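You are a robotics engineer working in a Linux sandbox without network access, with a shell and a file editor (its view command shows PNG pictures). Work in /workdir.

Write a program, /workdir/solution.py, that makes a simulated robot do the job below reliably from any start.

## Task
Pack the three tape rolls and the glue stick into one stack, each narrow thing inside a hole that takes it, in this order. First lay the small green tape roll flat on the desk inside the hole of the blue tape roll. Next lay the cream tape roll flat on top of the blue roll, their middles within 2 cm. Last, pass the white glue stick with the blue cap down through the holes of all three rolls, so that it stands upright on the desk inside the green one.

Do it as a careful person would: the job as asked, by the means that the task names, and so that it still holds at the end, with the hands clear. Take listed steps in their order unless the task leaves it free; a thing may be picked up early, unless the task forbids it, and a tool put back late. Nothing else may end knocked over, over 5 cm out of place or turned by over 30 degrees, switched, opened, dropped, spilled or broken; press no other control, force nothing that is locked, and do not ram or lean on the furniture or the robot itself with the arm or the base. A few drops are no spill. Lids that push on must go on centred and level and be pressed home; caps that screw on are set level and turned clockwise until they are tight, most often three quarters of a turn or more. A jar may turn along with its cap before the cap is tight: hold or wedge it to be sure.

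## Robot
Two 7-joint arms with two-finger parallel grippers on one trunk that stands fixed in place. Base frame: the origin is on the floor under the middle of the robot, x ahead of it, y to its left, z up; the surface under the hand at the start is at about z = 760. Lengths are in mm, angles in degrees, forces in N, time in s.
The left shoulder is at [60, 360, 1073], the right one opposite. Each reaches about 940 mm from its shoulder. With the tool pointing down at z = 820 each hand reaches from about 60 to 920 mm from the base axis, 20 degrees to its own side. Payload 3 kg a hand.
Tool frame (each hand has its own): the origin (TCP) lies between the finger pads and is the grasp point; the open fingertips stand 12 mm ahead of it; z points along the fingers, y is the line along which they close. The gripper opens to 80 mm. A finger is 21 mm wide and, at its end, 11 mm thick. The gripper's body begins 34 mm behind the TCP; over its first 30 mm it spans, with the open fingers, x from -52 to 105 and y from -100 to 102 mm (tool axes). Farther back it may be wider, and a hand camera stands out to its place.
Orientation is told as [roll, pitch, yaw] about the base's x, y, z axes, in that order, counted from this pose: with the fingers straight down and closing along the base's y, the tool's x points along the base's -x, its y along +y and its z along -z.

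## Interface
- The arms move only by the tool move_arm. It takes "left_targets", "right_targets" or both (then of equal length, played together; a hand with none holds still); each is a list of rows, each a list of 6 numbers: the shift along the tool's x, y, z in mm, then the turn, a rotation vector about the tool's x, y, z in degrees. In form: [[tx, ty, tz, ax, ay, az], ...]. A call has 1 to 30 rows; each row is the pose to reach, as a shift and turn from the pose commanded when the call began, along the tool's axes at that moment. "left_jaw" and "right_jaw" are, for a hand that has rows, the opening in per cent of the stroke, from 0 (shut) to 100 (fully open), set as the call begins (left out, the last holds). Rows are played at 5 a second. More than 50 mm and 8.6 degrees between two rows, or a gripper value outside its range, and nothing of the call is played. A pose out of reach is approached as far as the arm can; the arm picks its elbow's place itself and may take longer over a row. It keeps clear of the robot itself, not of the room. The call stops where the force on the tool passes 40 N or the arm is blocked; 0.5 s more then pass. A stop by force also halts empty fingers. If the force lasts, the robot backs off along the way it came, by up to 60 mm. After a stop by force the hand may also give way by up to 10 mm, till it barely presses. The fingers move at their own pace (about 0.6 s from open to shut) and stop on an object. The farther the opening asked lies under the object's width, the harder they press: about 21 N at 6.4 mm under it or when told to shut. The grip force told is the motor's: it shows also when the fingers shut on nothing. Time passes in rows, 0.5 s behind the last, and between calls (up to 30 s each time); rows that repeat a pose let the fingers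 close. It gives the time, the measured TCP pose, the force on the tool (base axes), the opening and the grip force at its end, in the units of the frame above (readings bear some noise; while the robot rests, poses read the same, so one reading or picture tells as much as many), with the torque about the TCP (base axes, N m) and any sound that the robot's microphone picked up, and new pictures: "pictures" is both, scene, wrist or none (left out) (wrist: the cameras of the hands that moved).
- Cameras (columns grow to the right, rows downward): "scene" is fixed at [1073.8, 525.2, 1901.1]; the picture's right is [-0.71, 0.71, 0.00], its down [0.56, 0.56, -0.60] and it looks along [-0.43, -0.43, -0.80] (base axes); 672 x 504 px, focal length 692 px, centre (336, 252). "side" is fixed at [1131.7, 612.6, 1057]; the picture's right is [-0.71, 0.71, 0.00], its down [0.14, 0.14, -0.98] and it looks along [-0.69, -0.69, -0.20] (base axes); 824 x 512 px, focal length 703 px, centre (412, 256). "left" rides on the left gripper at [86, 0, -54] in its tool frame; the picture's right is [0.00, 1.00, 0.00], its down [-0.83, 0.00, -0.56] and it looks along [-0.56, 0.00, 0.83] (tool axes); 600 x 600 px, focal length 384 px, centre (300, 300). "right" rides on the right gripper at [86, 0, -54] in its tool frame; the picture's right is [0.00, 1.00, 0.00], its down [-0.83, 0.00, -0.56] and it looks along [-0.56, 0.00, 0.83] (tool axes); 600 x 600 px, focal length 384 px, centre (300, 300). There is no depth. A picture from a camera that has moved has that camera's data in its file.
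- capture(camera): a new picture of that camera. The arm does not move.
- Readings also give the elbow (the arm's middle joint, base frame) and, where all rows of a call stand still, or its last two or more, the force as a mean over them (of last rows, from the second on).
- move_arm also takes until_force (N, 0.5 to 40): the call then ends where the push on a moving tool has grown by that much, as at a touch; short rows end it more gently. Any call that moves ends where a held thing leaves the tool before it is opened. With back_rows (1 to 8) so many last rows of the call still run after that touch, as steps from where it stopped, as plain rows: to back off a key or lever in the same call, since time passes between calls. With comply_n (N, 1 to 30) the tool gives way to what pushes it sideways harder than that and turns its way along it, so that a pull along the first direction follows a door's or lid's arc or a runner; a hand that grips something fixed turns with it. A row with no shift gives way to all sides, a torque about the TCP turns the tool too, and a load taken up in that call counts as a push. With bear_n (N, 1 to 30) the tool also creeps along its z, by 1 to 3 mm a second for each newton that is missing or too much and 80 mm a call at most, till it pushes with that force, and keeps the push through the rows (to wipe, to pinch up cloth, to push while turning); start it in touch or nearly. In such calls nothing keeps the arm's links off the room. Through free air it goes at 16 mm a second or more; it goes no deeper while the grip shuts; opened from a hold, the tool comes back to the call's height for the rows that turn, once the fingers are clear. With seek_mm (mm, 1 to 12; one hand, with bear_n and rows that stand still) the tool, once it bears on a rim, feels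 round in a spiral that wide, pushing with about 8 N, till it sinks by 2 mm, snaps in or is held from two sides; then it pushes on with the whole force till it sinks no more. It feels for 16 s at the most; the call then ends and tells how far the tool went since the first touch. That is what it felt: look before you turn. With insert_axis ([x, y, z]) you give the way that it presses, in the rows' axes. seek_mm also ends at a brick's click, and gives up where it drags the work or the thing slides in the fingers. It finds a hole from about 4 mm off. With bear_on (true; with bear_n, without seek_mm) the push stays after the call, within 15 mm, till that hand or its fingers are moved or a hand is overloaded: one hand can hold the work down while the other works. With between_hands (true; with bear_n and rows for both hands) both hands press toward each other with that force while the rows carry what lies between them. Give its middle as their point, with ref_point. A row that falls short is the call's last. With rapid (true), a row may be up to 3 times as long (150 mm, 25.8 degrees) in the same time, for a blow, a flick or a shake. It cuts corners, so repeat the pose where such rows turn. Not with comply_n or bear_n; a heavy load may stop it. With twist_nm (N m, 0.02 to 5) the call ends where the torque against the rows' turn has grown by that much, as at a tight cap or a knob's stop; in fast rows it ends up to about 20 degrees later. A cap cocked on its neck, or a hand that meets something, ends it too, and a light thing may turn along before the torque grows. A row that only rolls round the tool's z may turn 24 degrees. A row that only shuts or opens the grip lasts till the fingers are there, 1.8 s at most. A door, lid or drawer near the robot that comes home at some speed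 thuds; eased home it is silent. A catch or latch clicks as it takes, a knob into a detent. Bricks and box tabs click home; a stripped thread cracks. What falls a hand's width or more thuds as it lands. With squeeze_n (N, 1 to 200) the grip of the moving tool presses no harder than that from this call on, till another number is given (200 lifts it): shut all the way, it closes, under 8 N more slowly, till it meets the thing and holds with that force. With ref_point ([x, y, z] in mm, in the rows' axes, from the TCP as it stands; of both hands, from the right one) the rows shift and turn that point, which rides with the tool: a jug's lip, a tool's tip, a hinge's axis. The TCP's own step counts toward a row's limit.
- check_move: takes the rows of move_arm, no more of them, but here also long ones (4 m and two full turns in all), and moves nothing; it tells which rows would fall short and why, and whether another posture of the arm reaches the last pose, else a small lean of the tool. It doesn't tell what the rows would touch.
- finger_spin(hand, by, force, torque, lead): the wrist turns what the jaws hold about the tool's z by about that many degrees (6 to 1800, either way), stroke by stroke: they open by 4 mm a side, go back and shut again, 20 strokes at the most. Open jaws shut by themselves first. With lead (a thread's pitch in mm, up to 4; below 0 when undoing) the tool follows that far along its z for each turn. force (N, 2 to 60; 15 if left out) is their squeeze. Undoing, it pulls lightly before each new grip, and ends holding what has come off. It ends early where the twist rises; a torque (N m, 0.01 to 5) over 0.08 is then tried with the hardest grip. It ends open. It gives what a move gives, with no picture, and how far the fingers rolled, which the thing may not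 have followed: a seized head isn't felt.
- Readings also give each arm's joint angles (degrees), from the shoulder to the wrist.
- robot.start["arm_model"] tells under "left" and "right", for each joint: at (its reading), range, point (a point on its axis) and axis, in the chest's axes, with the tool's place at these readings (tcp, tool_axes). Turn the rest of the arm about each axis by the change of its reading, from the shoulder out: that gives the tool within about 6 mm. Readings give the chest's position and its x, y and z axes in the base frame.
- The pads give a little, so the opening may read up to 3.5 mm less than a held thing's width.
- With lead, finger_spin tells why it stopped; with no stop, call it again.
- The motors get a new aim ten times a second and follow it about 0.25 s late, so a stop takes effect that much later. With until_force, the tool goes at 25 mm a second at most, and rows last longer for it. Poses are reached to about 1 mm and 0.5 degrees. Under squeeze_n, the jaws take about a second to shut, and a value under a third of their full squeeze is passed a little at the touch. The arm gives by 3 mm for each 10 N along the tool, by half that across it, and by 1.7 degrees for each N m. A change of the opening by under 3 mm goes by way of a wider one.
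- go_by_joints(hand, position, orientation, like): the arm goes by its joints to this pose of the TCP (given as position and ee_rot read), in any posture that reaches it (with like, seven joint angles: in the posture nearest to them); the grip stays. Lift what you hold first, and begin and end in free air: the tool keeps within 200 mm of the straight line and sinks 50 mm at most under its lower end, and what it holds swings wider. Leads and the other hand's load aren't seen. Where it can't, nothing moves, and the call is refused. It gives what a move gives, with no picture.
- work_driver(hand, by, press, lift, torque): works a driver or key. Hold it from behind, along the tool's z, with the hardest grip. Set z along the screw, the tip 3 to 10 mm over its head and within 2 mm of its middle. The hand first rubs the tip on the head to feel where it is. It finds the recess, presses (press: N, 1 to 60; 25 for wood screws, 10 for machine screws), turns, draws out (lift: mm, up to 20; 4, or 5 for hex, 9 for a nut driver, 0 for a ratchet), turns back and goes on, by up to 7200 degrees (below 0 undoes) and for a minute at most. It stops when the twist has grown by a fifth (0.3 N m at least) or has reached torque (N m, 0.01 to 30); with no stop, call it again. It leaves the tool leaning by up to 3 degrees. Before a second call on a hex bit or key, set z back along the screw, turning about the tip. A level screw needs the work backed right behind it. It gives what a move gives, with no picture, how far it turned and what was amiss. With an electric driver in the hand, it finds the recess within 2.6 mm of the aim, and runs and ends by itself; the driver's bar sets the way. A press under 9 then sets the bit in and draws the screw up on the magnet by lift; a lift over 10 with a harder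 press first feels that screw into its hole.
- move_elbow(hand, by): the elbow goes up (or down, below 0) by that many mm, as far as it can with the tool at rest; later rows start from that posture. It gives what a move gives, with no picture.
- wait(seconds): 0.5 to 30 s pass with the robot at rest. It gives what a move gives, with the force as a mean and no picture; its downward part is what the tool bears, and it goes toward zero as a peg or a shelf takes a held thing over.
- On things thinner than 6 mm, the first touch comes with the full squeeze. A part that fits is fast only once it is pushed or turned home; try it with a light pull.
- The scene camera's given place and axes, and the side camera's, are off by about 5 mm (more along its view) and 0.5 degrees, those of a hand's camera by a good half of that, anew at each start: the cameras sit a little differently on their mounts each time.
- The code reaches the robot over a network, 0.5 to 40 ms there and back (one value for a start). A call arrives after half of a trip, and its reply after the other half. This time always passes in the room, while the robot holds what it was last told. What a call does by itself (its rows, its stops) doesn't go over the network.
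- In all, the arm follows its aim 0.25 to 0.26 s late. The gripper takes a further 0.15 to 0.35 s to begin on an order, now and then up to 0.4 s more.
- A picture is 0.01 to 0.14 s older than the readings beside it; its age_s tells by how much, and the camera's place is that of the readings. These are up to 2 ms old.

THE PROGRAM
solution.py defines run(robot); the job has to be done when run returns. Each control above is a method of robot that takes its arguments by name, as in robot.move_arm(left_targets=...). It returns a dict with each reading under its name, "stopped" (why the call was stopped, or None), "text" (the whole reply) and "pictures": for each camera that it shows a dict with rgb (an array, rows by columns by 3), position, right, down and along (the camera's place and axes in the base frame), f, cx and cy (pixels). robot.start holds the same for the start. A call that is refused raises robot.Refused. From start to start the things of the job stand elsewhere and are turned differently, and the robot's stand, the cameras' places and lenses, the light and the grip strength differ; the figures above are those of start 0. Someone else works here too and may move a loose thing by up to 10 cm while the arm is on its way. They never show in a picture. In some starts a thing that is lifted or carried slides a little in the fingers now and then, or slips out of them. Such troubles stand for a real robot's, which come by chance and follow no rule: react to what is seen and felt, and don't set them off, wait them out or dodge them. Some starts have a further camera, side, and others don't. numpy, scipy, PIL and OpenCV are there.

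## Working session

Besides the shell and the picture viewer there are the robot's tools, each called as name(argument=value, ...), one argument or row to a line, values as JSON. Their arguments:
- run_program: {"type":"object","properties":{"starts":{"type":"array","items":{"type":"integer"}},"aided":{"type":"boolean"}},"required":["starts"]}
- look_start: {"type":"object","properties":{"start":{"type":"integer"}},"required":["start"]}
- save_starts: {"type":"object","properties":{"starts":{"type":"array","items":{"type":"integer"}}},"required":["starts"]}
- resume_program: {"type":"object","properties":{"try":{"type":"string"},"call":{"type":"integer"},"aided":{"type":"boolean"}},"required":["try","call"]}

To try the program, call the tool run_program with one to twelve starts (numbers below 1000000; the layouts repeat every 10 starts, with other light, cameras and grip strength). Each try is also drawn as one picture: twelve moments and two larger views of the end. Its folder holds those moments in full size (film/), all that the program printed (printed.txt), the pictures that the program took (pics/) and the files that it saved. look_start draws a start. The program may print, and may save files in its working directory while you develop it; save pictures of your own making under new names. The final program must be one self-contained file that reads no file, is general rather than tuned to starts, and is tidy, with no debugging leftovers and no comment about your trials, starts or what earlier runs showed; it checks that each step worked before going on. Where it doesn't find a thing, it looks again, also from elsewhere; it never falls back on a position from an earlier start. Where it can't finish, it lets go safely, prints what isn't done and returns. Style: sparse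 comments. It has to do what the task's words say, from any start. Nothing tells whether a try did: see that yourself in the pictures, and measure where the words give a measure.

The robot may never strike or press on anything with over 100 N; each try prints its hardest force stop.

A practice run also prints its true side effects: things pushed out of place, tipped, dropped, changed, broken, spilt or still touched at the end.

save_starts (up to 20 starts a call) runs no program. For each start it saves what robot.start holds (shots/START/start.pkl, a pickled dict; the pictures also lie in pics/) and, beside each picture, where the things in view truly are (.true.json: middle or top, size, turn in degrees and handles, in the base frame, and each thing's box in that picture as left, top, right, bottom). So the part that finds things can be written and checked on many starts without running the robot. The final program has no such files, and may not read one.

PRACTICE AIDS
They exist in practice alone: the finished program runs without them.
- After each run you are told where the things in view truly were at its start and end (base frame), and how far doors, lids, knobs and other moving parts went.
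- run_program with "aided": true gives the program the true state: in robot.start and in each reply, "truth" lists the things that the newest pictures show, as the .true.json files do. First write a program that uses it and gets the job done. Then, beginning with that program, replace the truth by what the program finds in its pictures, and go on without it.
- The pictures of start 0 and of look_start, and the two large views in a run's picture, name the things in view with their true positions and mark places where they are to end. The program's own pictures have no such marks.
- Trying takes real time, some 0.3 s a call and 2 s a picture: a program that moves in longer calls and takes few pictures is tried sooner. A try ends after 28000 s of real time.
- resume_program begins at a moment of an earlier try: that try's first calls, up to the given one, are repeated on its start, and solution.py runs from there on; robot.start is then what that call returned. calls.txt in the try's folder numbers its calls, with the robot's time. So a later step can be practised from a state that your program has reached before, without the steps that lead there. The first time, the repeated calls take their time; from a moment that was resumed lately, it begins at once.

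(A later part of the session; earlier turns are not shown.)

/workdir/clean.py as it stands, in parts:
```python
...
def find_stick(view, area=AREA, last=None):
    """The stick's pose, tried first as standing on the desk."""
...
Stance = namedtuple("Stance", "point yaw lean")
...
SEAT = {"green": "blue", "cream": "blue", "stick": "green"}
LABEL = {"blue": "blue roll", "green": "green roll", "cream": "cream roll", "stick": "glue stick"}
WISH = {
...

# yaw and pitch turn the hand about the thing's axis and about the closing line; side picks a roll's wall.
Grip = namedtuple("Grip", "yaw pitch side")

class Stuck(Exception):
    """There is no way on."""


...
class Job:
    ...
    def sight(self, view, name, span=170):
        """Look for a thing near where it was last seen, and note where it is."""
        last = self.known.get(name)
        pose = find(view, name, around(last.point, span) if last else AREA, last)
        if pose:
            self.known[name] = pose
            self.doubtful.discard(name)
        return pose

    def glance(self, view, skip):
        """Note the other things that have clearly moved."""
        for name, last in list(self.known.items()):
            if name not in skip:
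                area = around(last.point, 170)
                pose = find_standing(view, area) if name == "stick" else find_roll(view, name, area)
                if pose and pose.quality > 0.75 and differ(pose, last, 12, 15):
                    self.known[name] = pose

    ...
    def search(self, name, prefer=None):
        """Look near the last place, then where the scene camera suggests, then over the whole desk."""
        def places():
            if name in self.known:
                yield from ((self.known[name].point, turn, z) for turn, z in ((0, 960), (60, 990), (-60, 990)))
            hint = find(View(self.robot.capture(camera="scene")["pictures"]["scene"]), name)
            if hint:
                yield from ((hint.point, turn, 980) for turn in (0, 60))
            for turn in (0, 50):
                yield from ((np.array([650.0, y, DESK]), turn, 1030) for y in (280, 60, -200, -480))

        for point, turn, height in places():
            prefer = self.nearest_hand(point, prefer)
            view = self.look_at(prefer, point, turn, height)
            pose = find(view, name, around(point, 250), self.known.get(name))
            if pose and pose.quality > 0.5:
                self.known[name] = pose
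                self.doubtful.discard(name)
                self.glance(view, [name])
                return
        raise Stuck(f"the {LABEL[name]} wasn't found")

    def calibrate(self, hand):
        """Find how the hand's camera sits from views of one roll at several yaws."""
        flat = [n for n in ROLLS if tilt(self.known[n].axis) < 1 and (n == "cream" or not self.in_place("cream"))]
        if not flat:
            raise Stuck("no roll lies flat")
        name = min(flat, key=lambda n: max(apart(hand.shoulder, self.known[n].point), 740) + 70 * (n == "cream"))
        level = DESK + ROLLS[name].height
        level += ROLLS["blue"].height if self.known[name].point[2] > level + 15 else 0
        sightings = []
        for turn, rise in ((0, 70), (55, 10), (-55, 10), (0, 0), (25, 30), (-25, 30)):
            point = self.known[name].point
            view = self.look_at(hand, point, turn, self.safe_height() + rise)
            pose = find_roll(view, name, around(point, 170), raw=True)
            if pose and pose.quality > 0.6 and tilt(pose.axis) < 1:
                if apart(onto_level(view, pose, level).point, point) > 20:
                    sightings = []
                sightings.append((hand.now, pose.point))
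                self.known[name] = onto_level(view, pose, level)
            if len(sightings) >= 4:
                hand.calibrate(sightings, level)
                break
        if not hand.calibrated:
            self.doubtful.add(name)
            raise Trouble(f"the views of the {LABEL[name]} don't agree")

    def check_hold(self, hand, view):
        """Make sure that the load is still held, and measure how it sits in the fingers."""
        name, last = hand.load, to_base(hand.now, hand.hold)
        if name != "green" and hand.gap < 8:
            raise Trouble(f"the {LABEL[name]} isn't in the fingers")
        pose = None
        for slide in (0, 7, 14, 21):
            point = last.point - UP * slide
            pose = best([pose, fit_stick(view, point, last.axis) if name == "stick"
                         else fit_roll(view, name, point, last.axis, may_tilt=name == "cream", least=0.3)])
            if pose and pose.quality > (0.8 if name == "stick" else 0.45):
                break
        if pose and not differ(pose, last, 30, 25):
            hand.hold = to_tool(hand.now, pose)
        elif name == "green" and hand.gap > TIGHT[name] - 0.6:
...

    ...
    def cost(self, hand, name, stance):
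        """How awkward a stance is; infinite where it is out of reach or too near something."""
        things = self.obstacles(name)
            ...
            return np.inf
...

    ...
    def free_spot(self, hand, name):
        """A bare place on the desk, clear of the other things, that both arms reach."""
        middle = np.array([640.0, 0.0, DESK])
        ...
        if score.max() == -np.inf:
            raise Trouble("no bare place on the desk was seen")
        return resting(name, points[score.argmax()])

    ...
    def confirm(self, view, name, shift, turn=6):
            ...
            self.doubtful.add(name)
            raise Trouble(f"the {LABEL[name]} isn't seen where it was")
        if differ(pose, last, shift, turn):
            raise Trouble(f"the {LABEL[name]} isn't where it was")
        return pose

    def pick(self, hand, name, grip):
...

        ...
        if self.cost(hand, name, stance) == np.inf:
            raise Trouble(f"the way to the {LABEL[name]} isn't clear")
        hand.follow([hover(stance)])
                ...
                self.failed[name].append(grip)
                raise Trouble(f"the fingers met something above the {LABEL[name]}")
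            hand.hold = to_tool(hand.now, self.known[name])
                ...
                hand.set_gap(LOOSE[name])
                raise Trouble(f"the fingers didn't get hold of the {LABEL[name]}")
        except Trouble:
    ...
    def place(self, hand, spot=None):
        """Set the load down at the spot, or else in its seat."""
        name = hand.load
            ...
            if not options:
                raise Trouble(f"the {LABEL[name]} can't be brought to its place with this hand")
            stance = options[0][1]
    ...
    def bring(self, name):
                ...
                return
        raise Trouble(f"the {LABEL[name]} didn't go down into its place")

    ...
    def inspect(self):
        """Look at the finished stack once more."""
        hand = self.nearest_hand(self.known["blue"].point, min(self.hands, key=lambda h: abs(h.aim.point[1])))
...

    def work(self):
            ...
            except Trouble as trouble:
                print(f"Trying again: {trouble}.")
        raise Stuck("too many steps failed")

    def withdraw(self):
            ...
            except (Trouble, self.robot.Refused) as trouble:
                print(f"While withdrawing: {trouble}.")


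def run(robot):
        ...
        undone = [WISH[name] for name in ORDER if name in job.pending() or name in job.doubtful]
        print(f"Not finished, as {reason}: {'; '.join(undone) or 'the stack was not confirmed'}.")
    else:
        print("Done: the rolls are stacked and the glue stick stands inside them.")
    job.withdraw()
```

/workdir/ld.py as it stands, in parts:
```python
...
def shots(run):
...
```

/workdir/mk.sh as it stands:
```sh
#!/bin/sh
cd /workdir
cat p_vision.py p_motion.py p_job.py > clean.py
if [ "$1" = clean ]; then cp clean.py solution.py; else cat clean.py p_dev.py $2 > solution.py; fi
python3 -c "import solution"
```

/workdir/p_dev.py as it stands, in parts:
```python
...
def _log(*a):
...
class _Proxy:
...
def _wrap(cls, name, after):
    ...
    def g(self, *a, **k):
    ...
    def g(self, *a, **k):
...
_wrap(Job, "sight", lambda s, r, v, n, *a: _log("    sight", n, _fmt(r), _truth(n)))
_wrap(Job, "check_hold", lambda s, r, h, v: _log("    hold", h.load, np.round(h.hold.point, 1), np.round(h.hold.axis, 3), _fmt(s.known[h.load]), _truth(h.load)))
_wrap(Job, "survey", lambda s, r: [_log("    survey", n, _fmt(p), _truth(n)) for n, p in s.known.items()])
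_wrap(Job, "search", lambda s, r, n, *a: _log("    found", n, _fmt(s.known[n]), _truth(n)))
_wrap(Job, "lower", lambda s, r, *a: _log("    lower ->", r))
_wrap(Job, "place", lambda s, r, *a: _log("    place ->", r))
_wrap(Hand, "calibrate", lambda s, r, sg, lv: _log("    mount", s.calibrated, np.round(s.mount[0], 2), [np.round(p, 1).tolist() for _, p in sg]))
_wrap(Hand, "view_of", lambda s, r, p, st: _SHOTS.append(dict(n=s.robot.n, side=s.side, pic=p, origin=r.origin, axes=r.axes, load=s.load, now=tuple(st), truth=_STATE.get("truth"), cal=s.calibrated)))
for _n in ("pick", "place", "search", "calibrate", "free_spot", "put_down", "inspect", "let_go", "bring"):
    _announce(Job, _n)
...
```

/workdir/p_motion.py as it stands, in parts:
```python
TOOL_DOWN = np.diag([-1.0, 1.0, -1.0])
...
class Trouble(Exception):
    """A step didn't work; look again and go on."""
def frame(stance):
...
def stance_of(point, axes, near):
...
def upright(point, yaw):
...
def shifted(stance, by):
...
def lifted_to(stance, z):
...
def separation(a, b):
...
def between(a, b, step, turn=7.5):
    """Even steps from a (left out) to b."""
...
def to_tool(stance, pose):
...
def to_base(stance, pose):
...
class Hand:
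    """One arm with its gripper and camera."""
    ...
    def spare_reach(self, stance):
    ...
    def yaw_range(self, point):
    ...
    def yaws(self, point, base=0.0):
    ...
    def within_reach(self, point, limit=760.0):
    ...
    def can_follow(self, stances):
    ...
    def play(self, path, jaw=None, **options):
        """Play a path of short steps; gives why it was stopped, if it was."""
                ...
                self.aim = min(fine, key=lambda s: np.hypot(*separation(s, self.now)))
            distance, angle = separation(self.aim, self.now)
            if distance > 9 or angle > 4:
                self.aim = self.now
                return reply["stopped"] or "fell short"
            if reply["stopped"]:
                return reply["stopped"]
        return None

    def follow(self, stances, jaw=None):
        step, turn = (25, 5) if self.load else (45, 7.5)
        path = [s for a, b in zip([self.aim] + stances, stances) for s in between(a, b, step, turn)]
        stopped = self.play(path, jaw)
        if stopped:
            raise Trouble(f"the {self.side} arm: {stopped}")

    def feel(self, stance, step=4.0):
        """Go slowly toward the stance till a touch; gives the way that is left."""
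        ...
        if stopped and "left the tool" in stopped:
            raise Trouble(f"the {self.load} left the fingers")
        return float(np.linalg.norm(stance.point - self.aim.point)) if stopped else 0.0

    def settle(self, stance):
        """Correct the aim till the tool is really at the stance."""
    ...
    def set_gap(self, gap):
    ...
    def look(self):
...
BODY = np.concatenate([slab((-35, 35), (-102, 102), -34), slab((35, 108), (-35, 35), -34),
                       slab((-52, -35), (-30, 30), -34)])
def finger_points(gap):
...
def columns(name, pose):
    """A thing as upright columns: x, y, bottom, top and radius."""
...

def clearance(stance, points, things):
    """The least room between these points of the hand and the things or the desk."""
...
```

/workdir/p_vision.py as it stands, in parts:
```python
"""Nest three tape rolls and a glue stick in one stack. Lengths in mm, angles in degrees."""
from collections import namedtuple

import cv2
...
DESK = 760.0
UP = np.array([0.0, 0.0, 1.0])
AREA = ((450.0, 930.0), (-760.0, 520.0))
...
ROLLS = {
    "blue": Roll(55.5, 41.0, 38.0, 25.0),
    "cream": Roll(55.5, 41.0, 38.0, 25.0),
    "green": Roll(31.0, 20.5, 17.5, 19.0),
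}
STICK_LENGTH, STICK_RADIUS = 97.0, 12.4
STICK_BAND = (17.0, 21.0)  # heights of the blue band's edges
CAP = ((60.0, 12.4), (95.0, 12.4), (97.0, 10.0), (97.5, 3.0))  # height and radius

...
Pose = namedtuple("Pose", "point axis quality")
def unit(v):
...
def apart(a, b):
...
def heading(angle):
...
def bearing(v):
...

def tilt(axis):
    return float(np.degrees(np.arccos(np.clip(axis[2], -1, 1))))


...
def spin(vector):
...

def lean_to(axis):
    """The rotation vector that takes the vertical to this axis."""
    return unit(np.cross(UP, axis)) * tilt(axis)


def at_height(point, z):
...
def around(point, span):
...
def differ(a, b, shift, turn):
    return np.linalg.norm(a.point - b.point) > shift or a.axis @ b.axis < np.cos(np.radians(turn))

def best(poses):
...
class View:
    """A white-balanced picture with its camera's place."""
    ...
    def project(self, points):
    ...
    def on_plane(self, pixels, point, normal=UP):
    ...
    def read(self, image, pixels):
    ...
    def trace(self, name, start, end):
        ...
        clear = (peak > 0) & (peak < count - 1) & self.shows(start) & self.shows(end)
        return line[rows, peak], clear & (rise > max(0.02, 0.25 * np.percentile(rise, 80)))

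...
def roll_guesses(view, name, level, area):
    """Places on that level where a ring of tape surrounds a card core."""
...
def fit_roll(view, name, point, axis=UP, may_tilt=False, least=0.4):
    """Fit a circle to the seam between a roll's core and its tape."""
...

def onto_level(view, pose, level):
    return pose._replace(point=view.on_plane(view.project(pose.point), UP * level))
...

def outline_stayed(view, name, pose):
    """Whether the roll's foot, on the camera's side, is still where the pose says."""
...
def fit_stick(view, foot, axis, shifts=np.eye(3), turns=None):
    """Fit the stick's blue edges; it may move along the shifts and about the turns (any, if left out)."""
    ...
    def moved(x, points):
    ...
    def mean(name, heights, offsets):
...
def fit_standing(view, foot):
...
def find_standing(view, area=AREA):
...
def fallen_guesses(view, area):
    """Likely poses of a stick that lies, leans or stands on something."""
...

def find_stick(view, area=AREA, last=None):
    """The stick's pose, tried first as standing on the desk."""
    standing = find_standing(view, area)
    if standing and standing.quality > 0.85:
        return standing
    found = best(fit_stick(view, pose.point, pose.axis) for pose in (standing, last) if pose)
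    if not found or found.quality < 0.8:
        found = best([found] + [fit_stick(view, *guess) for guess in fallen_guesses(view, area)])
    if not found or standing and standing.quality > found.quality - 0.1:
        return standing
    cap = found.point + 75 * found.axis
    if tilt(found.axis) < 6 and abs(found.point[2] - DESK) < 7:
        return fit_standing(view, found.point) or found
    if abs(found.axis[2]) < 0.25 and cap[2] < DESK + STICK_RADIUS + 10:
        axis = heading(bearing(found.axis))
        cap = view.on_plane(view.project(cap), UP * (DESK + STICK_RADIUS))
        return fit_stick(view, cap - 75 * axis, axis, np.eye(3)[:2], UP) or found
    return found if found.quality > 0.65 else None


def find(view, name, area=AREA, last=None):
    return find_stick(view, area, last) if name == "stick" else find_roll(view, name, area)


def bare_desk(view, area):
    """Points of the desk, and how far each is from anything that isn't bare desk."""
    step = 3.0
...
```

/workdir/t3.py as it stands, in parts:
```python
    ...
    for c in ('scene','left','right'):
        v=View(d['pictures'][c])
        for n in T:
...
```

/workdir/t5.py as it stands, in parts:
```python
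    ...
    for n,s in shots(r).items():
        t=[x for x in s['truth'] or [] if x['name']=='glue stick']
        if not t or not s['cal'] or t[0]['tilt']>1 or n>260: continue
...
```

View /workdir/pics/a.png

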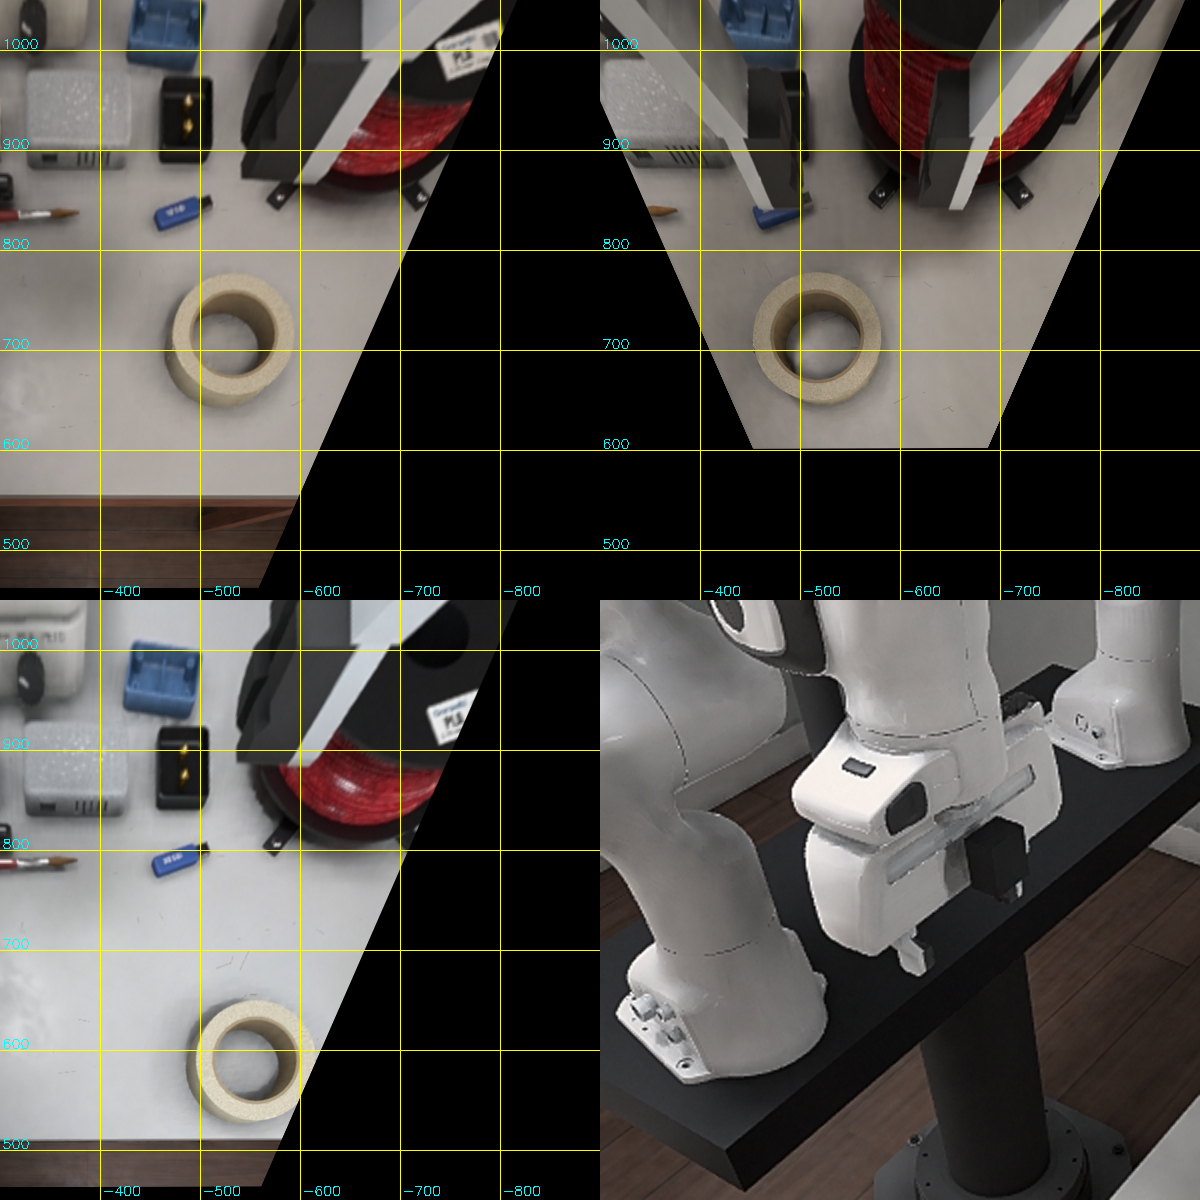

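```bash
cd /workdir && mkdir -p old && cp p_*.py old/ && python3 - <<'E'
import re
s=open('p_vision.py').read()
s=s.replace("from collections import namedtuple\n","from collections import Counter, namedtuple\nfrom itertools import product\n")
s=s.replace("CAP = ((60.0, 12.4), (95.0, 12.4), (97.0, 10.0), (97.5, 3.0))","CAP = ((60.0, 12.4), (94.5, 12.4), (96.4, 10.0), (97.0, 3.0))")
s=s.replace("max(0.02, 0.25 * np.percentile(rise, 80))","max(0.015, 0.15 * np.percentile(rise, 80))")
a=s.index("def onto_level"); b=s.index("def outline_stayed")
s=s[:a]+'''def refit_roll(view, name, point, axis=UP, least=0.4):
    """The same, but the roll may tilt where that fits clearly better."""
    level = fit_roll(view, name, point, axis, least=least)
    if level and level.quality > 0.85:
        return level
    tilted = fit_roll(view, name, level.point if level else point, axis, True, least + 0.1)
    if tilted and 4 < angle_between(tilted.axis, axis) < 50 and tilted.quality > 1.2 * (level.quality if level else 0):
        return tilted
    return level


def onto_level(view, pose, level):
    return pose._replace(point=view.on_plane(view.project(pose.point), UP * level))


def find_roll(view, name, area=AREA, raw=False):
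    """A roll's pose. Unless raw, one that lies flat is put on the level where it must rest."""
    levels = DESK + ROLLS[name].height + np.array([0, ROLLS["blue"].height])
    slack = max(4, 0.11 * (view.origin[2] - DESK) - 10)
    found = None
    for level in (levels[0], levels[1], levels.mean()):
        for guess in roll_guesses(view, name, level, area):
            pose = refit_roll(view, name, guess)
            if pose and levels[0] - slack < pose.point[2] < levels[1] + 30 + slack:
                found = best([found, pose])
            if found and found.quality > 0.75:
                break
        if found and found.quality > 0.6:
            break
    if found and not raw and tilt(found.axis) < 1:
        level = levels[np.abs(levels - found.point[2]).argmin()]
        if abs(found.point[2] - level) < slack:
            return onto_level(view, found, level)
    return found


'''+s[b:]
s=s.replace('''def tilt(axis):
    return float(np.degrees(np.arccos(np.clip(axis[2], -1, 1))))
''','''def angle_between(a, b):
    return float(np.degrees(np.arccos(np.clip(a @ b, -1, 1))))


def tilt(axis):
    return angle_between(axis, UP)
''')
s=s.replace('''def lean_to(axis):
    """The rotation vector that takes the vertical to this axis."""
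    return unit(np.cross(UP, axis)) * tilt(axis)
''','''def lean_to(axis, start=UP):
    """The rotation vector that takes the start to this axis."""
    return unit(np.cross(start, axis)) * angle_between(start, axis)
''')
s=s.replace("or a.axis @ b.axis < np.cos(np.radians(turn))","or angle_between(a.axis, b.axis) > turn")
s=s.replace('''def bare_desk(view, area):''','''def find_held(view, name, last, pivot, line):
    """The pose of a held thing, which may have slid down or turned about the fingers' closing line."""
    enough = {"green": 0.55, "cream": 0.48, "stick": 0.85}[name]
    found = None
    for turn, slide in product((0, 12, -12, 24, -24, 36, -36), (0, 9, 18)):
        point, axis = pivot + spin(line * turn) @ (last.point - pivot) - UP * slide, spin(line * turn) @ last.axis
        pose = fit_stick(view, point, axis) if name == "stick" else refit_roll(view, name, point, axis, 0.3)
        if pose and not differ(pose, last, 60 if name == "stick" else 25, 45):
            found = best([found, pose])
        if found and found.quality > enough:
            break
    return found


def bare_desk(view, area):''')
open('p_vision.py','w').write(s)

s=open('p_motion.py').read()
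s=s.replace('''            distance, angle = separation(self.aim, self.now)
            if distance > 9 or angle > 4:
                self.aim = self.now
                return reply["stopped"] or "fell short"
            if reply["stopped"]:
                return reply["stopped"]
        return None
''','''            elif self.lags():
                self.read(self.robot.wait(seconds=1))
            if self.lags():
                self.aim = self.now
                return reply["stopped"] or "fell short"
            if reply["stopped"]:
                return reply["stopped"]
        return None

    def lags(self):
        distance, angle = separation(self.aim, self.now)
        return distance > 9 or angle > 4
''')
s=s.replace('''        step, turn = (25, 5) if self.load else (45, 7.5)
        path = [s for a, b in zip([self.aim] + stances, stances) for s in between(a, b, step, turn)]
        stopped = self.play(path, jaw)
        if stopped:
            raise Trouble(f"the {self.side} arm: {stopped}")
''','''        path = [s for a, b in zip([self.aim] + stances, stances) for s in between(a, b, *self.pace())]
        stopped = self.play(path, jaw)
        if stopped:
            raise Trouble(f"the {self.side} arm {stopped}")

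    def pace(self):
        return (25, 5) if self.load else (45, 7.5)
''')
s=s.replace('''raise Trouble(f"the {self.load} left the fingers")''','''raise Trouble("the load left the fingers")''')
s=s.replace('''def clearance(stance''','''def lowest(name, pose):
    return columns(name, pose)[:, 2].min()


def clearance(stance''')
open('p_motion.py','w').write(s)
E
cat > p_job.py <<'E'


ORDER = ("green", "cream", "stick")
SEAT = {"green": "blue", "cream": "blue", "stick": "green"}
LABEL = {"blue": "blue roll", "green": "green roll", "cream": "cream roll", "stick": "glue stick"}
UNDONE = {
    "green": "the green roll isn't known to lie on the desk inside the blue one",
    "cream": "the cream roll isn't known to lie on the blue one",
    "stick": "the glue stick isn't known to stand on the desk inside the green roll",
}
# Finger gaps. The green roll is held by spreading the fingers in its hole, as none fits beside it in the blue one.
LOOSE = {"green": 0.0, "cream": 40.0, "stick": 52.0}
TIGHT = {"green": 10.4, "cream": 0.0, "stick": 0.0}
HOLDING = {"green": (5.0, 9.8), "cream": (11.0, 26.0), "stick": (17.0, 29.0)}
HOVER = {"green": 80.0, "cream": 90.0, "stick": 60.0}
CLUTTER = DESK + 35

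# yaw and pitch turn the hand about the thing's axis and about the closing line; side picks a roll's wall.
Grip = namedtuple("Grip", "yaw pitch side")
# The hand's yaw as it sets a thing down; flat lays the stick on its side.
Setting = namedtuple("Setting", "yaw flat")


class Stuck(Exception):
    """There is no way on."""


def grip_stance(name, pose, grip):
    axes = spin(lean_to(pose.axis)) @ spin(UP * grip.yaw) @ spin([0, grip.pitch, 0]) @ TOOL_DOWN
    if name == "stick":
        point = pose.point + (76 if grip.pitch else 70) * pose.axis
    elif name == "green":
        point = pose.point - 2 * pose.axis
    else:
        point = pose.point - 8 * pose.axis + grip.side * axes[:, 1] * (ROLLS[name].outer + ROLLS[name].hole) / 2
    low = (point + finger_points(LOOSE[name]) @ axes.T)[:, 2].min()
    return stance_of(point + UP * np.clip(DESK + 3 - low, 0, 8), axes, grip.yaw)


def place_stance(name, hold, support, setting):
    """The stance that rests the held thing on the support point."""
    stance = upright(support, setting.yaw)
    axis = frame(stance) @ hold.axis
    stance = stance._replace(lean=lean_to(heading(bearing(axis)) if setting.flat else UP, axis))
    pose = to_base(stance, hold)
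    middle = pose.point + setting.flat * pose.axis * STICK_LENGTH / 2
    return shifted(stance, support - at_height(middle, lowest(name, pose)))


class Job:
    def __init__(self, robot):
        self.robot = robot
        self.hands = [Hand(robot, side) for side in ("left", "right")]
        self.known = {}
        self.doubtful = set(LABEL)
        self.bad_grips = {name: [] for name in ORDER}
        self.set_aside = {}
        self.placings = Counter()

    def obstacles(self, skip=None):
        return np.concatenate([np.zeros((0, 5))] + [columns(n, p) for n, p in self.known.items() if n != skip])

    def safe_height(self):
        return self.obstacles()[:, 3].max(initial=DESK + STICK_LENGTH) + 40

    def seat(self, name):
        return at_height(self.known[SEAT[name]].point, DESK + (ROLLS["blue"].height if name == "cream" else 0))

    def in_place(self, name):
        if name not in self.known or SEAT[name] not in self.known:
            return False
        pose, seat = self.known[name], self.seat(name)
        limit = {"green": 11, "cream": 8 if self.placings[name] < 2 else 15, "stick": 9}[name]
        return apart(pose.point, seat) < limit and abs(lowest(name, pose) - seat[2]) < 5 and tilt(pose.axis) < 5

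    def pending(self):
        return [name for name in ORDER if not self.in_place(name)]

    def blue_is_covered(self):
        """Whether the cream roll lies high around the green one, and so on the blue one."""
        green, cream = self.known.get("green"), self.known.get("cream")
        return bool(green and cream and apart(green.point, cream.point) < 25 and lowest("green", green) < DESK + 5
                    and abs(lowest("cream", cream) - DESK - ROLLS["blue"].height) < 3)

    # Moving

    def travel(self, hand, goal, jaw=None):
        """Go to the goal over everything on the way; a load is carried no higher than that needs."""
        self.make_way(hand)
        step, turn = hand.pace()
        line = [hand.aim] + between(hand.aim, goal, step - 2, 2 * turn - 1)
        things, heights = self.obstacles(hand.load), []
        for stance in line:
            points = np.concatenate([BODY, finger_points(hand.gap)]) @ frame(stance).T
            parts, floor = np.column_stack([points, np.zeros(len(points))]), self.safe_height() - 12
            if hand.load:
                load = columns(hand.load, to_base(stance._replace(point=np.zeros(3)), hand.hold))
                parts, floor = np.concatenate([parts, load[:, [0, 1, 2, 4]]]), CLUTTER + 10
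            near = cdist(parts[:, :2] + stance.point[:2], things[:, :2]) < parts[:, 3:] + things[:, 4] + 30
            over = (things[:, 3] + 28 - parts[:, 2:3])[near]
            heights.append(over.max(initial=floor - parts[:, 2].min()))
        steps = np.arange(len(line))
        heights = (np.array(heights) - 20 * np.abs(steps[:, None] - steps)).max(1)
        hand.follow([lifted_to(s, max(z, s.point[2])) for s, z in zip(line, heights)], jaw)

    def make_way(self, hand):
        for other in self.hands:
            if other is not hand:
                self.park(other)

    def park(self, hand):
        home = upright([440, 470 * hand.sign, 990], 0)
        if apart(hand.aim.point, home.point) > 30:
            hand.follow([lifted_to(hand.aim, max(hand.aim.point[2], self.safe_height() + 30)), home])

    def nearest_hand(self, point):
        """The hand for a look at the point; one that is already out is preferred."""
        return min(self.hands, key=lambda h: apart(h.shoulder, point) + 130 * (h.aim.point[0] < 460))

    # Looking

    def look_at(self, hand, point, turn=0.0, height=960.0):
        yaw = np.clip(bearing(point - hand.shoulder), -30, 30) + turn
        self.travel(hand, upright(hand.within_reach(at_height(point - 20 * heading(yaw), height)), yaw))
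        return hand.look()

    def note(self, name, pose):
        self.known[name] = pose
        self.doubtful.discard(name)

    def sight(self, view, name):
        """Look for a thing near where it was last seen, and note where it is."""
        last = self.known[name]
        pose = find(view, name, around(last.point, 170), last)
        if pose:
            self.note(name, pose)
        return pose

    def expect(self, view, name, shift=np.inf, turn=np.inf):
        """Measure a thing again; it must be seen, and no farther than that from where it was."""
        last = self.known[name]
        pose = self.sight(view, name)
        if not pose:
            self.doubtful.add(name)
            raise Trouble(f"the {LABEL[name]} isn't seen where it was")
        if differ(pose, last, shift, turn):
            raise Trouble(f"the {LABEL[name]} isn't where it was")
        return pose

    def glance(self, view, skip):
        """Note the other things that have clearly moved."""
        for name, last in list(self.known.items()):
            if name not in skip:
                area = around(last.point, 170)
                pose = find_standing(view, area) if name == "stick" else find_roll(view, name, area)
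                if pose and pose.quality > 0.8 and differ(pose, last, 12, 15):
                    self.known[name] = pose

    def survey(self):
        for hand in self.hands:
            hand.follow([upright([570, 190 if hand.sign > 0 else -360, 1030], 0)], 80)
        views = [hand.look() for hand in self.hands]
        for name in LABEL:
            pose = best(find_standing(v) if name == "stick" else find_roll(v, name) for v in views)
            if pose and pose.quality > 0.6:
                self.note(name, pose)

    def search(self, name):
        """Look near the last place, then where the scene camera suggests, then over the whole desk."""
        def viewpoints():
            if name in self.known:
                yield from ((self.known[name].point, turn, z) for turn, z in ((0, 960), (60, 990), (-60, 990)))
            hint = find(View(self.robot.capture(camera="scene")["pictures"]["scene"]), name)
            if hint:
                yield from ((hint.point, turn, 980) for turn in (0, 60))
            for turn, y in product((0, 50), (280, 60, -200, -480)):
                yield np.array([650.0, y, DESK]), turn, 1030

        for point, turn, height in viewpoints():
            view = self.look_at(self.nearest_hand(point), point, turn, height)
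            pose = find(view, name, around(point, 250), self.known.get(name))
            if pose and pose.quality > 0.5:
                self.note(name, pose)
                self.glance(view, [name])
                return
        raise Stuck(f"the {LABEL[name]} wasn't found")

    def find_all(self):
        for name in ("green", "cream", "blue", "stick"):
            if name == "blue" and self.blue_is_covered():
                if not self.in_place("green"):
                    self.known[name] = Pose(at_height(self.known["green"].point, DESK + ROLLS[name].height), UP, 0)
                self.doubtful.discard(name)
            if name in self.doubtful:
                self.search(name)

    def calibrate(self, hand):
        """Find how the hand's camera sits, from views of one roll at several yaws."""
        name = min(("blue", "green"), key=lambda n: max(apart(hand.shoulder, self.known[n].point), 740))
        level, sightings = DESK + ROLLS[name].height, []
        for turn, rise in ((0, 70), (55, 10), (-55, 10), (0, 0), (25, 30), (-25, 30)):
            point = self.known[name].point
            view = self.look_at(hand, point, turn, self.safe_height() + rise)
            pose = find_roll(view, name, around(point, 170), raw=True)
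            if pose and pose.quality > 0.6 and tilt(pose.axis) < 1:
                self.known[name] = onto_level(view, pose, level)
                if apart(self.known[name].point, point) > 20:
                    sightings = []
                sightings.append((hand.now, pose.point))
            if len(sightings) >= 4:
                hand.calibrate(sightings, level)
                break
        if not hand.calibrated:
            self.doubtful.add(name)
            raise Trouble(f"the views of the {LABEL[name]} don't agree")

    def check_hold(self, hand):
        """Make sure that the load is still held, and measure how it sits in the fingers; gives the view."""
        view, name = hand.look(), hand.load
        pose = find_held(view, name, to_base(hand.now, hand.hold), hand.now.point, frame(hand.now)[:, 1])
        if not (HOLDING[name][0] < hand.gap < HOLDING[name][1] or name == "green" and pose):
            raise Trouble(f"the {LABEL[name]} isn't in the fingers")
        if pose:
            hand.hold = to_tool(hand.now, pose)
        self.known[name] = to_base(hand.now, hand.hold)
        return view

    def stack_stayed(self, view, name):
        """Whether the stack under the load is still where it was last seen."""
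        if name == "cream":
            return outline_stayed(view, "blue", self.known["blue"])
        top = "blue" if name == "green" else "cream"
        pose = fit_roll(view, top, self.known[top].point, least=0.3)
        return bool(pose) and apart(pose.point, self.known[top].point) < 4

    # Planning

    def cost(self, hand, name, stance):
        """How awkward a stance is; infinite where it is out of reach or too near something."""
        low, high = hand.yaw_range(stance.point)
        lean, reach = np.linalg.norm(stance.lean), hand.spare_reach(stance)
        if reach < 2 or lean > 58 or not low < stance.yaw < high:
            return np.inf
        things = self.obstacles(name)
        body, fingers = clearance(stance, BODY, things), clearance(stance, finger_points(LOOSE[name]), things)
        if body < 7 or fingers < 2:
            return np.inf
        x, _, z = (stance.point + BODY @ frame(stance).T).T
        ahead = 0.3 * max(0, x.max() - 780) + 2 * (x[z < CLUTTER].max(initial=720) - 720)
        return (4 * max(0, 24 - body) + 5 * max(0, 5 - fingers) + max(0, 25 - reach)
                + 2 * lean + 0.15 * abs(stance.yaw) + ahead)

    def grips(self, hand, name):
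        pose, options = self.known[name], []
        slant = tilt(pose.axis)
        base = bearing(pose.axis) if slant > 8 else 0
        pitches = (0, -4, -8) if name != "stick" else (0, -15, -30) if slant < 8 else range(-92, 93, 4)
        for grip in map(Grip._make, product(hand.yaws(pose.point, base), pitches, (1, -1) if name == "cream" else (0,))):
            if name == "stick" and slant > 50 and abs(np.sin(np.radians(grip.yaw - base))) > 0.1:
                continue
            stance = grip_stance(name, pose, grip)
            cost = self.cost(hand, name, stance) + 2.1 * abs(grip.pitch) + 0.1 * abs(stance.point[1] * grip.side)
            cost += sum(40 for bad in self.bad_grips[name] if abs(bad.yaw - grip.yaw) < 40 and bad.side == grip.side)
            if cost < np.inf:
                options.append((cost, grip))
        return sorted(options)

    def best_setting(self, hand, name, hold, spot, near):
        """The cost and the way of setting the thing down at the spot, or else in its seat."""
        support, options = self.seat(name) if spot is None else spot, [(np.inf, None)]
        may_lie = name == "stick" and spot is not None
        for setting in map(Setting._make, product(hand.yaws(support, near), {False, may_lie})):
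            stance = place_stance(name, hold, support, setting)
            cost = self.cost(hand, name, stance) + 0.2 * abs(setting.yaw - near)
            if setting.flat:  # with its cap this way, the same hand can stand it up
                cost += 300 + angle_between(frame(stance) @ hold.axis, heading(-120 * hand.sign))
            options.append((cost, setting))
        return min(options, key=lambda option: option[0])

    def plan(self, name, spot):
        """The hand and grip that best bring the thing to the spot, or else to its seat."""
        pose, plans = self.known[name], []
        for hand in self.hands:
            for cost, grip in [g for g in self.grips(hand, name) if spot is not None or not g[1].pitch][:24]:
                stance = grip_stance(name, pose, grip)
                hold = to_tool(stance, pose)
                more, setting = self.best_setting(hand, name, hold, spot, stance.yaw)
                if more < np.inf:
                    end = place_stance(name, hold, self.seat(name) if spot is None else spot, setting)
                    plans.append((cost + more + 0.02 * apart(hand.aim.point, stance.point), hand, grip, stance, end))
        for _, hand, grip, stance, end in sorted(plans, key=lambda plan: plan[0])[:16]:
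            self.make_way(hand)
            over = [lifted_to(s, self.safe_height()) for s in (stance, end)]
            if hand.can_follow([over[0], stance, *over, end]):
                return hand, grip
        return None

    def free_spot(self, hand, name):
        """A bare place on the desk, clear of the other things, that both arms reach."""
        middle = np.array([640.0, 0.0, DESK])
        points, room = bare_desk(self.look_at(hand, middle, 0, 900 if hand.load else 1020), around(middle, 220))
        points, room = points.reshape(-1, 3), room.ravel() - (ROLLS[name].outer if name in ROLLS else 35)
        things = self.obstacles(name)
        gap = (cdist(points[:, :2], things[:, :2]) - things[:, 4]).min(1)
        reach = np.max([np.linalg.norm((points - h.shoulder)[:, :2], axis=1) for h in self.hands], axis=0)
        score = np.minimum(room, 45) + 0.4 * np.minimum(gap, 130) - np.maximum(reach - 730, 0)
        score -= 0.02 * np.linalg.norm(points - self.known[name].point, axis=1)
        score[(room < 5) | (gap < 45) | (reach > 785)] = -np.inf
        if score.max() == -np.inf:
            raise Trouble("no bare place on the desk was seen")
        return points[score.argmax()]

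    # Handling

    def pick(self, hand, name, grip):
        def hover(stance):
            if name == "stick" and tilt(self.known[name].axis) > 40:
                return shifted(stance, UP * 45)
            return shifted(stance, -frame(stance)[:, 2] * (52 if name == "stick" else 32))

        slack = 3.5 if tilt(self.known[name].axis) < 1 else 6.5
        above = hover(grip_stance(name, self.known[name], grip))
        self.travel(hand, lifted_to(above, max(above.point[2] + 20, self.safe_height())), LOOSE[name])
        view = hand.look()
        self.glance(view, [name])
        stance = grip_stance(name, self.expect(view, name, 14, 12), grip)
        if self.cost(hand, name, stance) == np.inf:
            raise Trouble(f"the way to the {LABEL[name]} isn't clear")
        hand.follow([hover(stance)])
        hand.settle(hover(stance))
        stance = grip_stance(name, self.expect(hand.look(), name, slack, 10), grip)
        back, goal = hand.aim, shifted(hand.aim, stance.point - hand.now.point)
        self.doubtful.add(name)
        if hand.feel(goal) > 4 and hand.feel(goal, 2.5) > 4:
            self.bad_grips[name].append(grip)
            hand.follow([back])
            raise Trouble(f"the fingers met something above the {LABEL[name]}")
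        hand.set_gap(TIGHT[name])
        if not HOLDING[name][0] < hand.gap < HOLDING[name][1]:
            hand.set_gap(LOOSE[name])
            hand.follow([back])
            raise Trouble(f"the fingers didn't get hold of the {LABEL[name]}")
        hand.load, hand.hold = name, to_tool(hand.now, self.known[name])
        self.check_hold(hand)
        axis = self.known[name].axis
        hand.follow([shifted(hand.aim, 25 * (axis if tilt(axis) < 50 else UP))])

    def place(self, hand, spot=None):
        """Set the load down at the spot, or else in its seat."""
        name, misses = hand.load, 0
        for attempt in range(8):
            support = self.seat(name) if spot is None else spot
            cost, setting = self.best_setting(hand, name, hand.hold, spot, hand.aim.yaw)
            if cost == np.inf:
                raise Trouble(f"the {LABEL[name]} can't be brought to its place with this hand")
            self.travel(hand, shifted(place_stance(name, hand.hold, support, setting), UP * HOVER[name]))
            hold = hand.hold
            view = self.check_hold(hand)
            if spot is None:
                self.review_stack(view, name)
                if apart(self.seat(name), support) > 8:
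                    continue
                support = self.seat(name)
            if differ(hand.hold, hold, np.inf, 5):
                continue
            rim = self.known[SEAT[name]].point[2] if spot is None else DESK
            stance = place_stance(name, hand.hold, at_height(support, rim + 14), setting)
            hand.follow([lifted_to(stance, hand.aim.point[2])])
            hand.feel(stance, 5)
            view = self.check_hold(hand)
            if spot is None and attempt < 5 and not self.stack_stayed(view, name):
                continue
            if self.touch_down(hand, support, setting) or misses == 2:
                self.let_go(hand)
                return
            misses += 1
            hand.follow([shifted(hand.aim, UP * 30)])
        raise Trouble(f"the {LABEL[name]} didn't go down into its place")

    def review_stack(self, view, name):
        """Measure the stack under the load; the steps before this one must still be done."""
        self.glance(view, [name])
        for other in ORDER[:ORDER.index(name)]:
            if other != SEAT[name]:
                self.sight(view, other)
        self.expect(view, SEAT[name])
        if self.pending()[0] != name:
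            raise Trouble(f"the {LABEL[self.pending()[0]]} is out of its place")

    def touch_down(self, hand, support, setting):
        """Lower the load till it bears on something; tells whether that is the support."""
        name = hand.load
        stance = place_stance(name, hand.hold, support, setting)
        hand.settle(lifted_to(stance, hand.now.point[2]))
        goal = shifted(hand.aim, UP * (stance.point[2] - 10 - hand.now.point[2]))
        left = hand.feel(goal, 3)
        if left > 16:
            left = hand.feel(goal, 2)
        if 0 < left <= 16:
            return True
        self.check_hold(hand)
        return abs(lowest(name, self.known[name]) - support[2]) < 6

    def let_go(self, hand):
        name, seat = hand.load, hand.aim
        self.known[name] = to_base(hand.now, hand.hold)
        hand.set_gap(LOOSE[name])
        hand.load = None
        self.doubtful.add(name)
        if name == "green":  # it may cling to a finger
            for twist in (20, -20, 40):
                hand.follow([shifted(seat, UP * 18)])
                pose = fit_roll(hand.look(), name, self.known[name].point)
                if pose and pose.point[2] < self.known[name].point[2] + 5:
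                    break
                hand.feel(seat)
                hand.follow([hand.aim._replace(yaw=seat.yaw + twist), hand.aim])
        hand.follow([shifted(seat, -frame(seat)[:, 2] * 45)])
        hand.follow([lifted_to(hand.aim, max(hand.aim.point[2], self.safe_height() + 15))])
        view = hand.look()
        self.sight(view, name)
        self.glance(view, [name])

    def recover(self, hand):
        """Set down a load that can't go on to its place, or note that it is lost, and lift the hand."""
        name = hand.load
        if name:
            try:
                self.check_hold(hand)
            except Trouble:
                self.known[name] = Pose(at_height(hand.now.point, DESK), UP, 0)
                self.doubtful.add(name)
                if apart(self.known["stick"].point, hand.now.point) < 200:
                    self.doubtful.add("stick")
                hand.load = None
            else:
                self.place(hand, self.free_spot(hand, name))
        if hand.aim.point[2] < self.safe_height():
            hand.follow([lifted_to(hand.aim, self.safe_height())])

    def bring(self, name):
        """Bring a thing to its seat; failing that, move it or else the stick to a bare place."""
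        stick = self.known["stick"]
        blocked = name != "stick" and min(apart(c, self.known["blue"].point) for c in columns("stick", stick)) < 72
        plan = not blocked and self.plan(name, None)
        if plan:
            self.pick(plan[0], name, plan[1])
            self.place(plan[0])
            self.placings[name] += 1
            return
        for thing in ["stick"] if blocked or name == "stick" else [name, "stick"]:
            pose = self.known[thing]
            if thing in self.set_aside and tilt(pose.axis) < 5 and apart(pose.point, self.set_aside[thing]) < 15:
                continue
            spot = self.free_spot(self.nearest_hand(pose.point), thing)
            plan = self.plan(thing, spot)
            if plan:
                self.pick(plan[0], thing, plan[1])
                self.place(plan[0], spot)
                self.set_aside[thing] = spot
                return
        self.doubtful.add(name)
        raise Trouble(f"no way to bring the {LABEL[name]} to its place was found")

    def inspect(self):
        """Look at the finished stack once more."""
        point = self.known["blue"].point + 20 * heading(0)
        view = self.look_at(self.nearest_hand(point), point, 0, self.safe_height() + 50)
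        for name in ORDER:
            self.expect(view, name)
        return not self.pending()

    def work(self):
        self.survey()
        troubles = Counter()
        for _ in range(50):
            try:
                for hand in self.hands:
                    self.recover(hand)
                self.find_all()
                for hand in self.hands[::-1]:
                    if not hand.calibrated:
                        self.calibrate(hand)
                if self.pending():
                    self.bring(self.pending()[0])
                elif self.inspect():
                    return
            except Trouble as trouble:
                troubles[str(trouble)] += 1
                if troubles[str(trouble)] > 8:
                    raise
                print(f"Trying again: {trouble}.")
        raise Stuck("too many steps failed")

    def withdraw(self):
        """Lower anything still held onto what is under it, let go, and take the hands away."""
        for hand in self.hands:
            try:
                if hand.load:
                    hand.feel(lifted_to(hand.aim, DESK + 15))
                    self.let_go(hand)
                self.park(hand)
            except (Trouble, self.robot.Refused) as trouble:
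                print(f"While withdrawing: {trouble}.")


def run(robot):
    job = Job(robot)
    try:
        job.work()
    except (Stuck, Trouble, robot.Refused) as reason:
        undone = [UNDONE[name] for name in ORDER if name in job.pending() or name in job.doubtful]
        print(f"Not finished, as {reason}: {'; '.join(undone) or 'the stack was not confirmed'}.")
    else:
        print("Done: the rolls are stacked and the glue stick stands inside them.")
    job.withdraw()
E
python3 - <<'E'
s=open('/workdir/p_dev.py').read()
s=s.replace('''lambda s, r, h, v: _log("    hold"''','''lambda s, r, h: _log("    hold"''')
s=s.replace('''_wrap(Job, "lower", lambda s, r, *a: _log("    lower ->", r))
_wrap(Job, "place", lambda s, r, *a: _log("    place ->", r))
''','''_wrap(Job, "stack_stayed", lambda s, r, *a: r or _log("    stayed ->", r))
_wrap(Job, "touch_down", lambda s, r, *a: r or _log("    touch ->", r))
_wrap(Job, "free_spot", lambda s, r, *a: _log("    spot ->", r))
_ls = least_squares
''')
s=s.replace('"free_spot", "put_down", ','"free_spot", ')
open('/workdir/p_dev.py','w').write(s)
E
./mk.sh dev && python3 t5.py && python3 t3.py 0 20
```

```text
(False, 'bandhi') 29 [0.14 0.78 0.13]
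(False, 'bandlo') 29 [0.16 0.78 0.07]
(False, 'capbot') 29 [-0.06  1.    0.14]
(False, 'side') 29 [-0.05  1.    0.15]
(False, 'top') 29 [-0.15  1.    0.13]
(False, 'z') 29 [0.5  0.32 0.  ]
(True, 'bandhi') 38 [-0.17  1.    0.2 ]
(True, 'bandlo') 38 [-0.1   1.    0.06]
(True, 'capbot') 38 [0.18 1.   0.24]
(True, 'side') 38 [-0.11  1.    0.2 ]
(True, 'top') 38 [0.04 1.   0.28]
(True, 'z') 38 [-0.3   0.58  0.4 ]
[array([0.8 , 0.85, 0.94]), array([0.68, 0.8 , 0.94])]
0 scene stick miss [777.0, 155.0, 808.0] None
16 left stick miss [540.0, 147.0, 808.0] None
(False, 'blue', 'ok') 27 [0.42 0.52 1.   1.  ]
(False, 'blue', 'out') 13 [0. 0. 0. 0.]
(False, 'cream', 'ok') 20 [0.75 0.8  0.89 1.  ]
(False, 'cream', 'out') 20 [0. 0. 0. 0.]
(False, 'green', 'ok') 22 [0.44 0.5  1.   1.  ]
(False, 'green', 'out') 18 [0. 0. 0. 0.]
(False, 'stick', 'miss') 1 [0. 0. 0. 0.]
(False, 'stick', 'ok') 17 [0.51 0.56 0.82 1.  ]
(False, 'stick', 'out') 22 [0. 0. 0. 0.]
(True, 'blue', 'ok') 20 [1. 1. 1. 1.]
(True, 'cream', 'ok') 20 [0.57 0.61 0.71 0.99]
(True, 'green', 'ok') 20 [1. 1. 1. 1.]
(True, 'stick', 'miss') 1 [0. 0. 0. 0.]
(True, 'stick', 'ok') 19 [0.43 0.48 0.76 0.98]
```

```bash
cd /workdir && cat > t6.py <<'E'
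from ld import *
import clean as C, time
r='008_start4'
for n in (178,181,184,212):
    v=view(r,n); st=C.Stance(*v.shot['now']); hold=Pose(np.array([48.6,0.6,57.2]),unit([-0.726,-0.006,-0.687]),1)
    t=time.time(); p=find_held(v,'stick',C.to_base(st,hold),st.point,C.frame(st)[:,1])
    tr=[x for x in v.shot['truth'] if x['name']=='glue stick'][0]
    print(n,p and ((p.point+48.5*p.axis).round(1),round(tilt(p.axis),1),round(p.quality,2)),tr['centre'],tr['tilt'],round(time.time()-t,2))
# false positives of the stick
fp=[]
for r in ['007_start0']+[f'008_start{k}' for k in (1,2,3,4,5)]:
    for n,s in list(shots(r).items())[:26:2]:
        if s['load']=='stick': continue
        v=view(r,n); tr=[x for x in s['truth'] if x['name']=='glue stick']
        t=time.time(); p=find_stick(v,around(s['now'][0],250)); t=time.time()-t
        if p and not(tr and np.linalg.norm(p.point+48*p.axis-tr[0]['centre'])<15): print('FP',r,n,(p.point+48*p.axis).round(),round(tilt(p.axis)),round(p.quality,2),tr and tr[0]['centre'],round(t,1))
E
python3 t6.py
```

```text
178 (array([630.7, -48.3, 772.3]), 89.1, np.float64(0.8)) [630.0, -48.0, 772.0] 90 1.31
181 (array([635.9,  91.9, 848.3]), 19.8, np.float64(0.98)) [636.0, 92.0, 849.0] 19 0.14
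184 (array([635.4,  92.2, 809.4]), 20.1, np.float64(0.93)) [635.0, 93.0, 810.0] 19 0.13
212 (array([633.6,  94.4, 879.6]), 20.2, np.float64(0.94)) [634.0, 95.0, 880.0] 19 0.23
FP 007_start0 51 [621.  38. 608.] 91 0.5 [777.0, 155.0, 808.0] 2.1
FP 007_start0 55 [ 655. -218.  669.] 80 0.43 [777.0, 155.0, 808.0] 1.9
FP 008_start1 17 [ 735. -228.  607.] 88 0.5 [583.0, 178.0, 808.0] 1.8
FP 008_start1 28 [574. -38. 694.] 88 0.41 [583.0, 178.0, 808.0] 1.8
FP 008_start1 33 [ 828. -187.  614.] 88 0.51 [583.0, 178.0, 808.0] 1.9
FP 008_start1 45 [591. -75. 655.] 85 0.47 [583.0, 178.0, 808.0] 1.9
FP 008_start1 67 [ 705. -103.  673.] 82 0.52 [583.0, 178.0, 808.0] 1.5
FP 008_start2 12 [602. -65. 777.] 80 0.46 [701.0, 289.0, 808.0] 1.9
FP 008_start2 45 [583. -38. 655.] 76 0.46 [701.0, 289.0, 808.0] 2.0
FP 008_start4 60 [ 939. -527.  693.] 81 0.61 [783.0, 158.0, 808.0] 1.1
FP 008_start5 47 [681. -41. 655.] 83 0.47 [620.0, 290.0, 808.0] 1.8
```

```bash
cd /workdir && python3 - <<'E'
s=open('p_vision.py').read()
a=s.index("def find_stick"); b=s.index("def find(view")
s=s[:a]+'''def find_stick(view, area=AREA, last=None):
    """The stick's pose, tried first as standing on the desk."""
    def fit(foot, axis):
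        pose = fit_stick(view, foot, axis)
        floor = DESK - 0.07 * (view.origin[2] - DESK)
        return pose if pose and pose.quality > 0.65 and (pose.point + 50 * pose.axis)[2] > floor else None

    standing = find_standing(view, area)
    if standing and standing.quality > 0.85:
        return standing
    found = best(fit(pose.point, pose.axis) for pose in (standing, last) if pose)
    if not found or found.quality < 0.8:
        found = best([found] + [fit(*guess) for guess in fallen_guesses(view, area)])
    if not found or standing and standing.quality > found.quality - 0.1:
        return standing
    cap = found.point + 75 * found.axis
    if tilt(found.axis) < 6 and abs(found.point[2] - DESK) < 9:
        return fit_standing(view, found.point) or found
    if abs(found.axis[2]) < 0.25 and cap[2] < DESK + STICK_RADIUS + 10:
        axis = heading(bearing(found.axis))
        cap = view.on_plane(view.project(cap), UP * (DESK + STICK_RADIUS))
        return fit_stick(view, cap - 75 * axis, axis, np.eye(3)[:2], UP) or found
    return found


'''+s[b:]
open('p_vision.py','w').write(s)
E
./mk.sh dev
```

```text
(no output)
```

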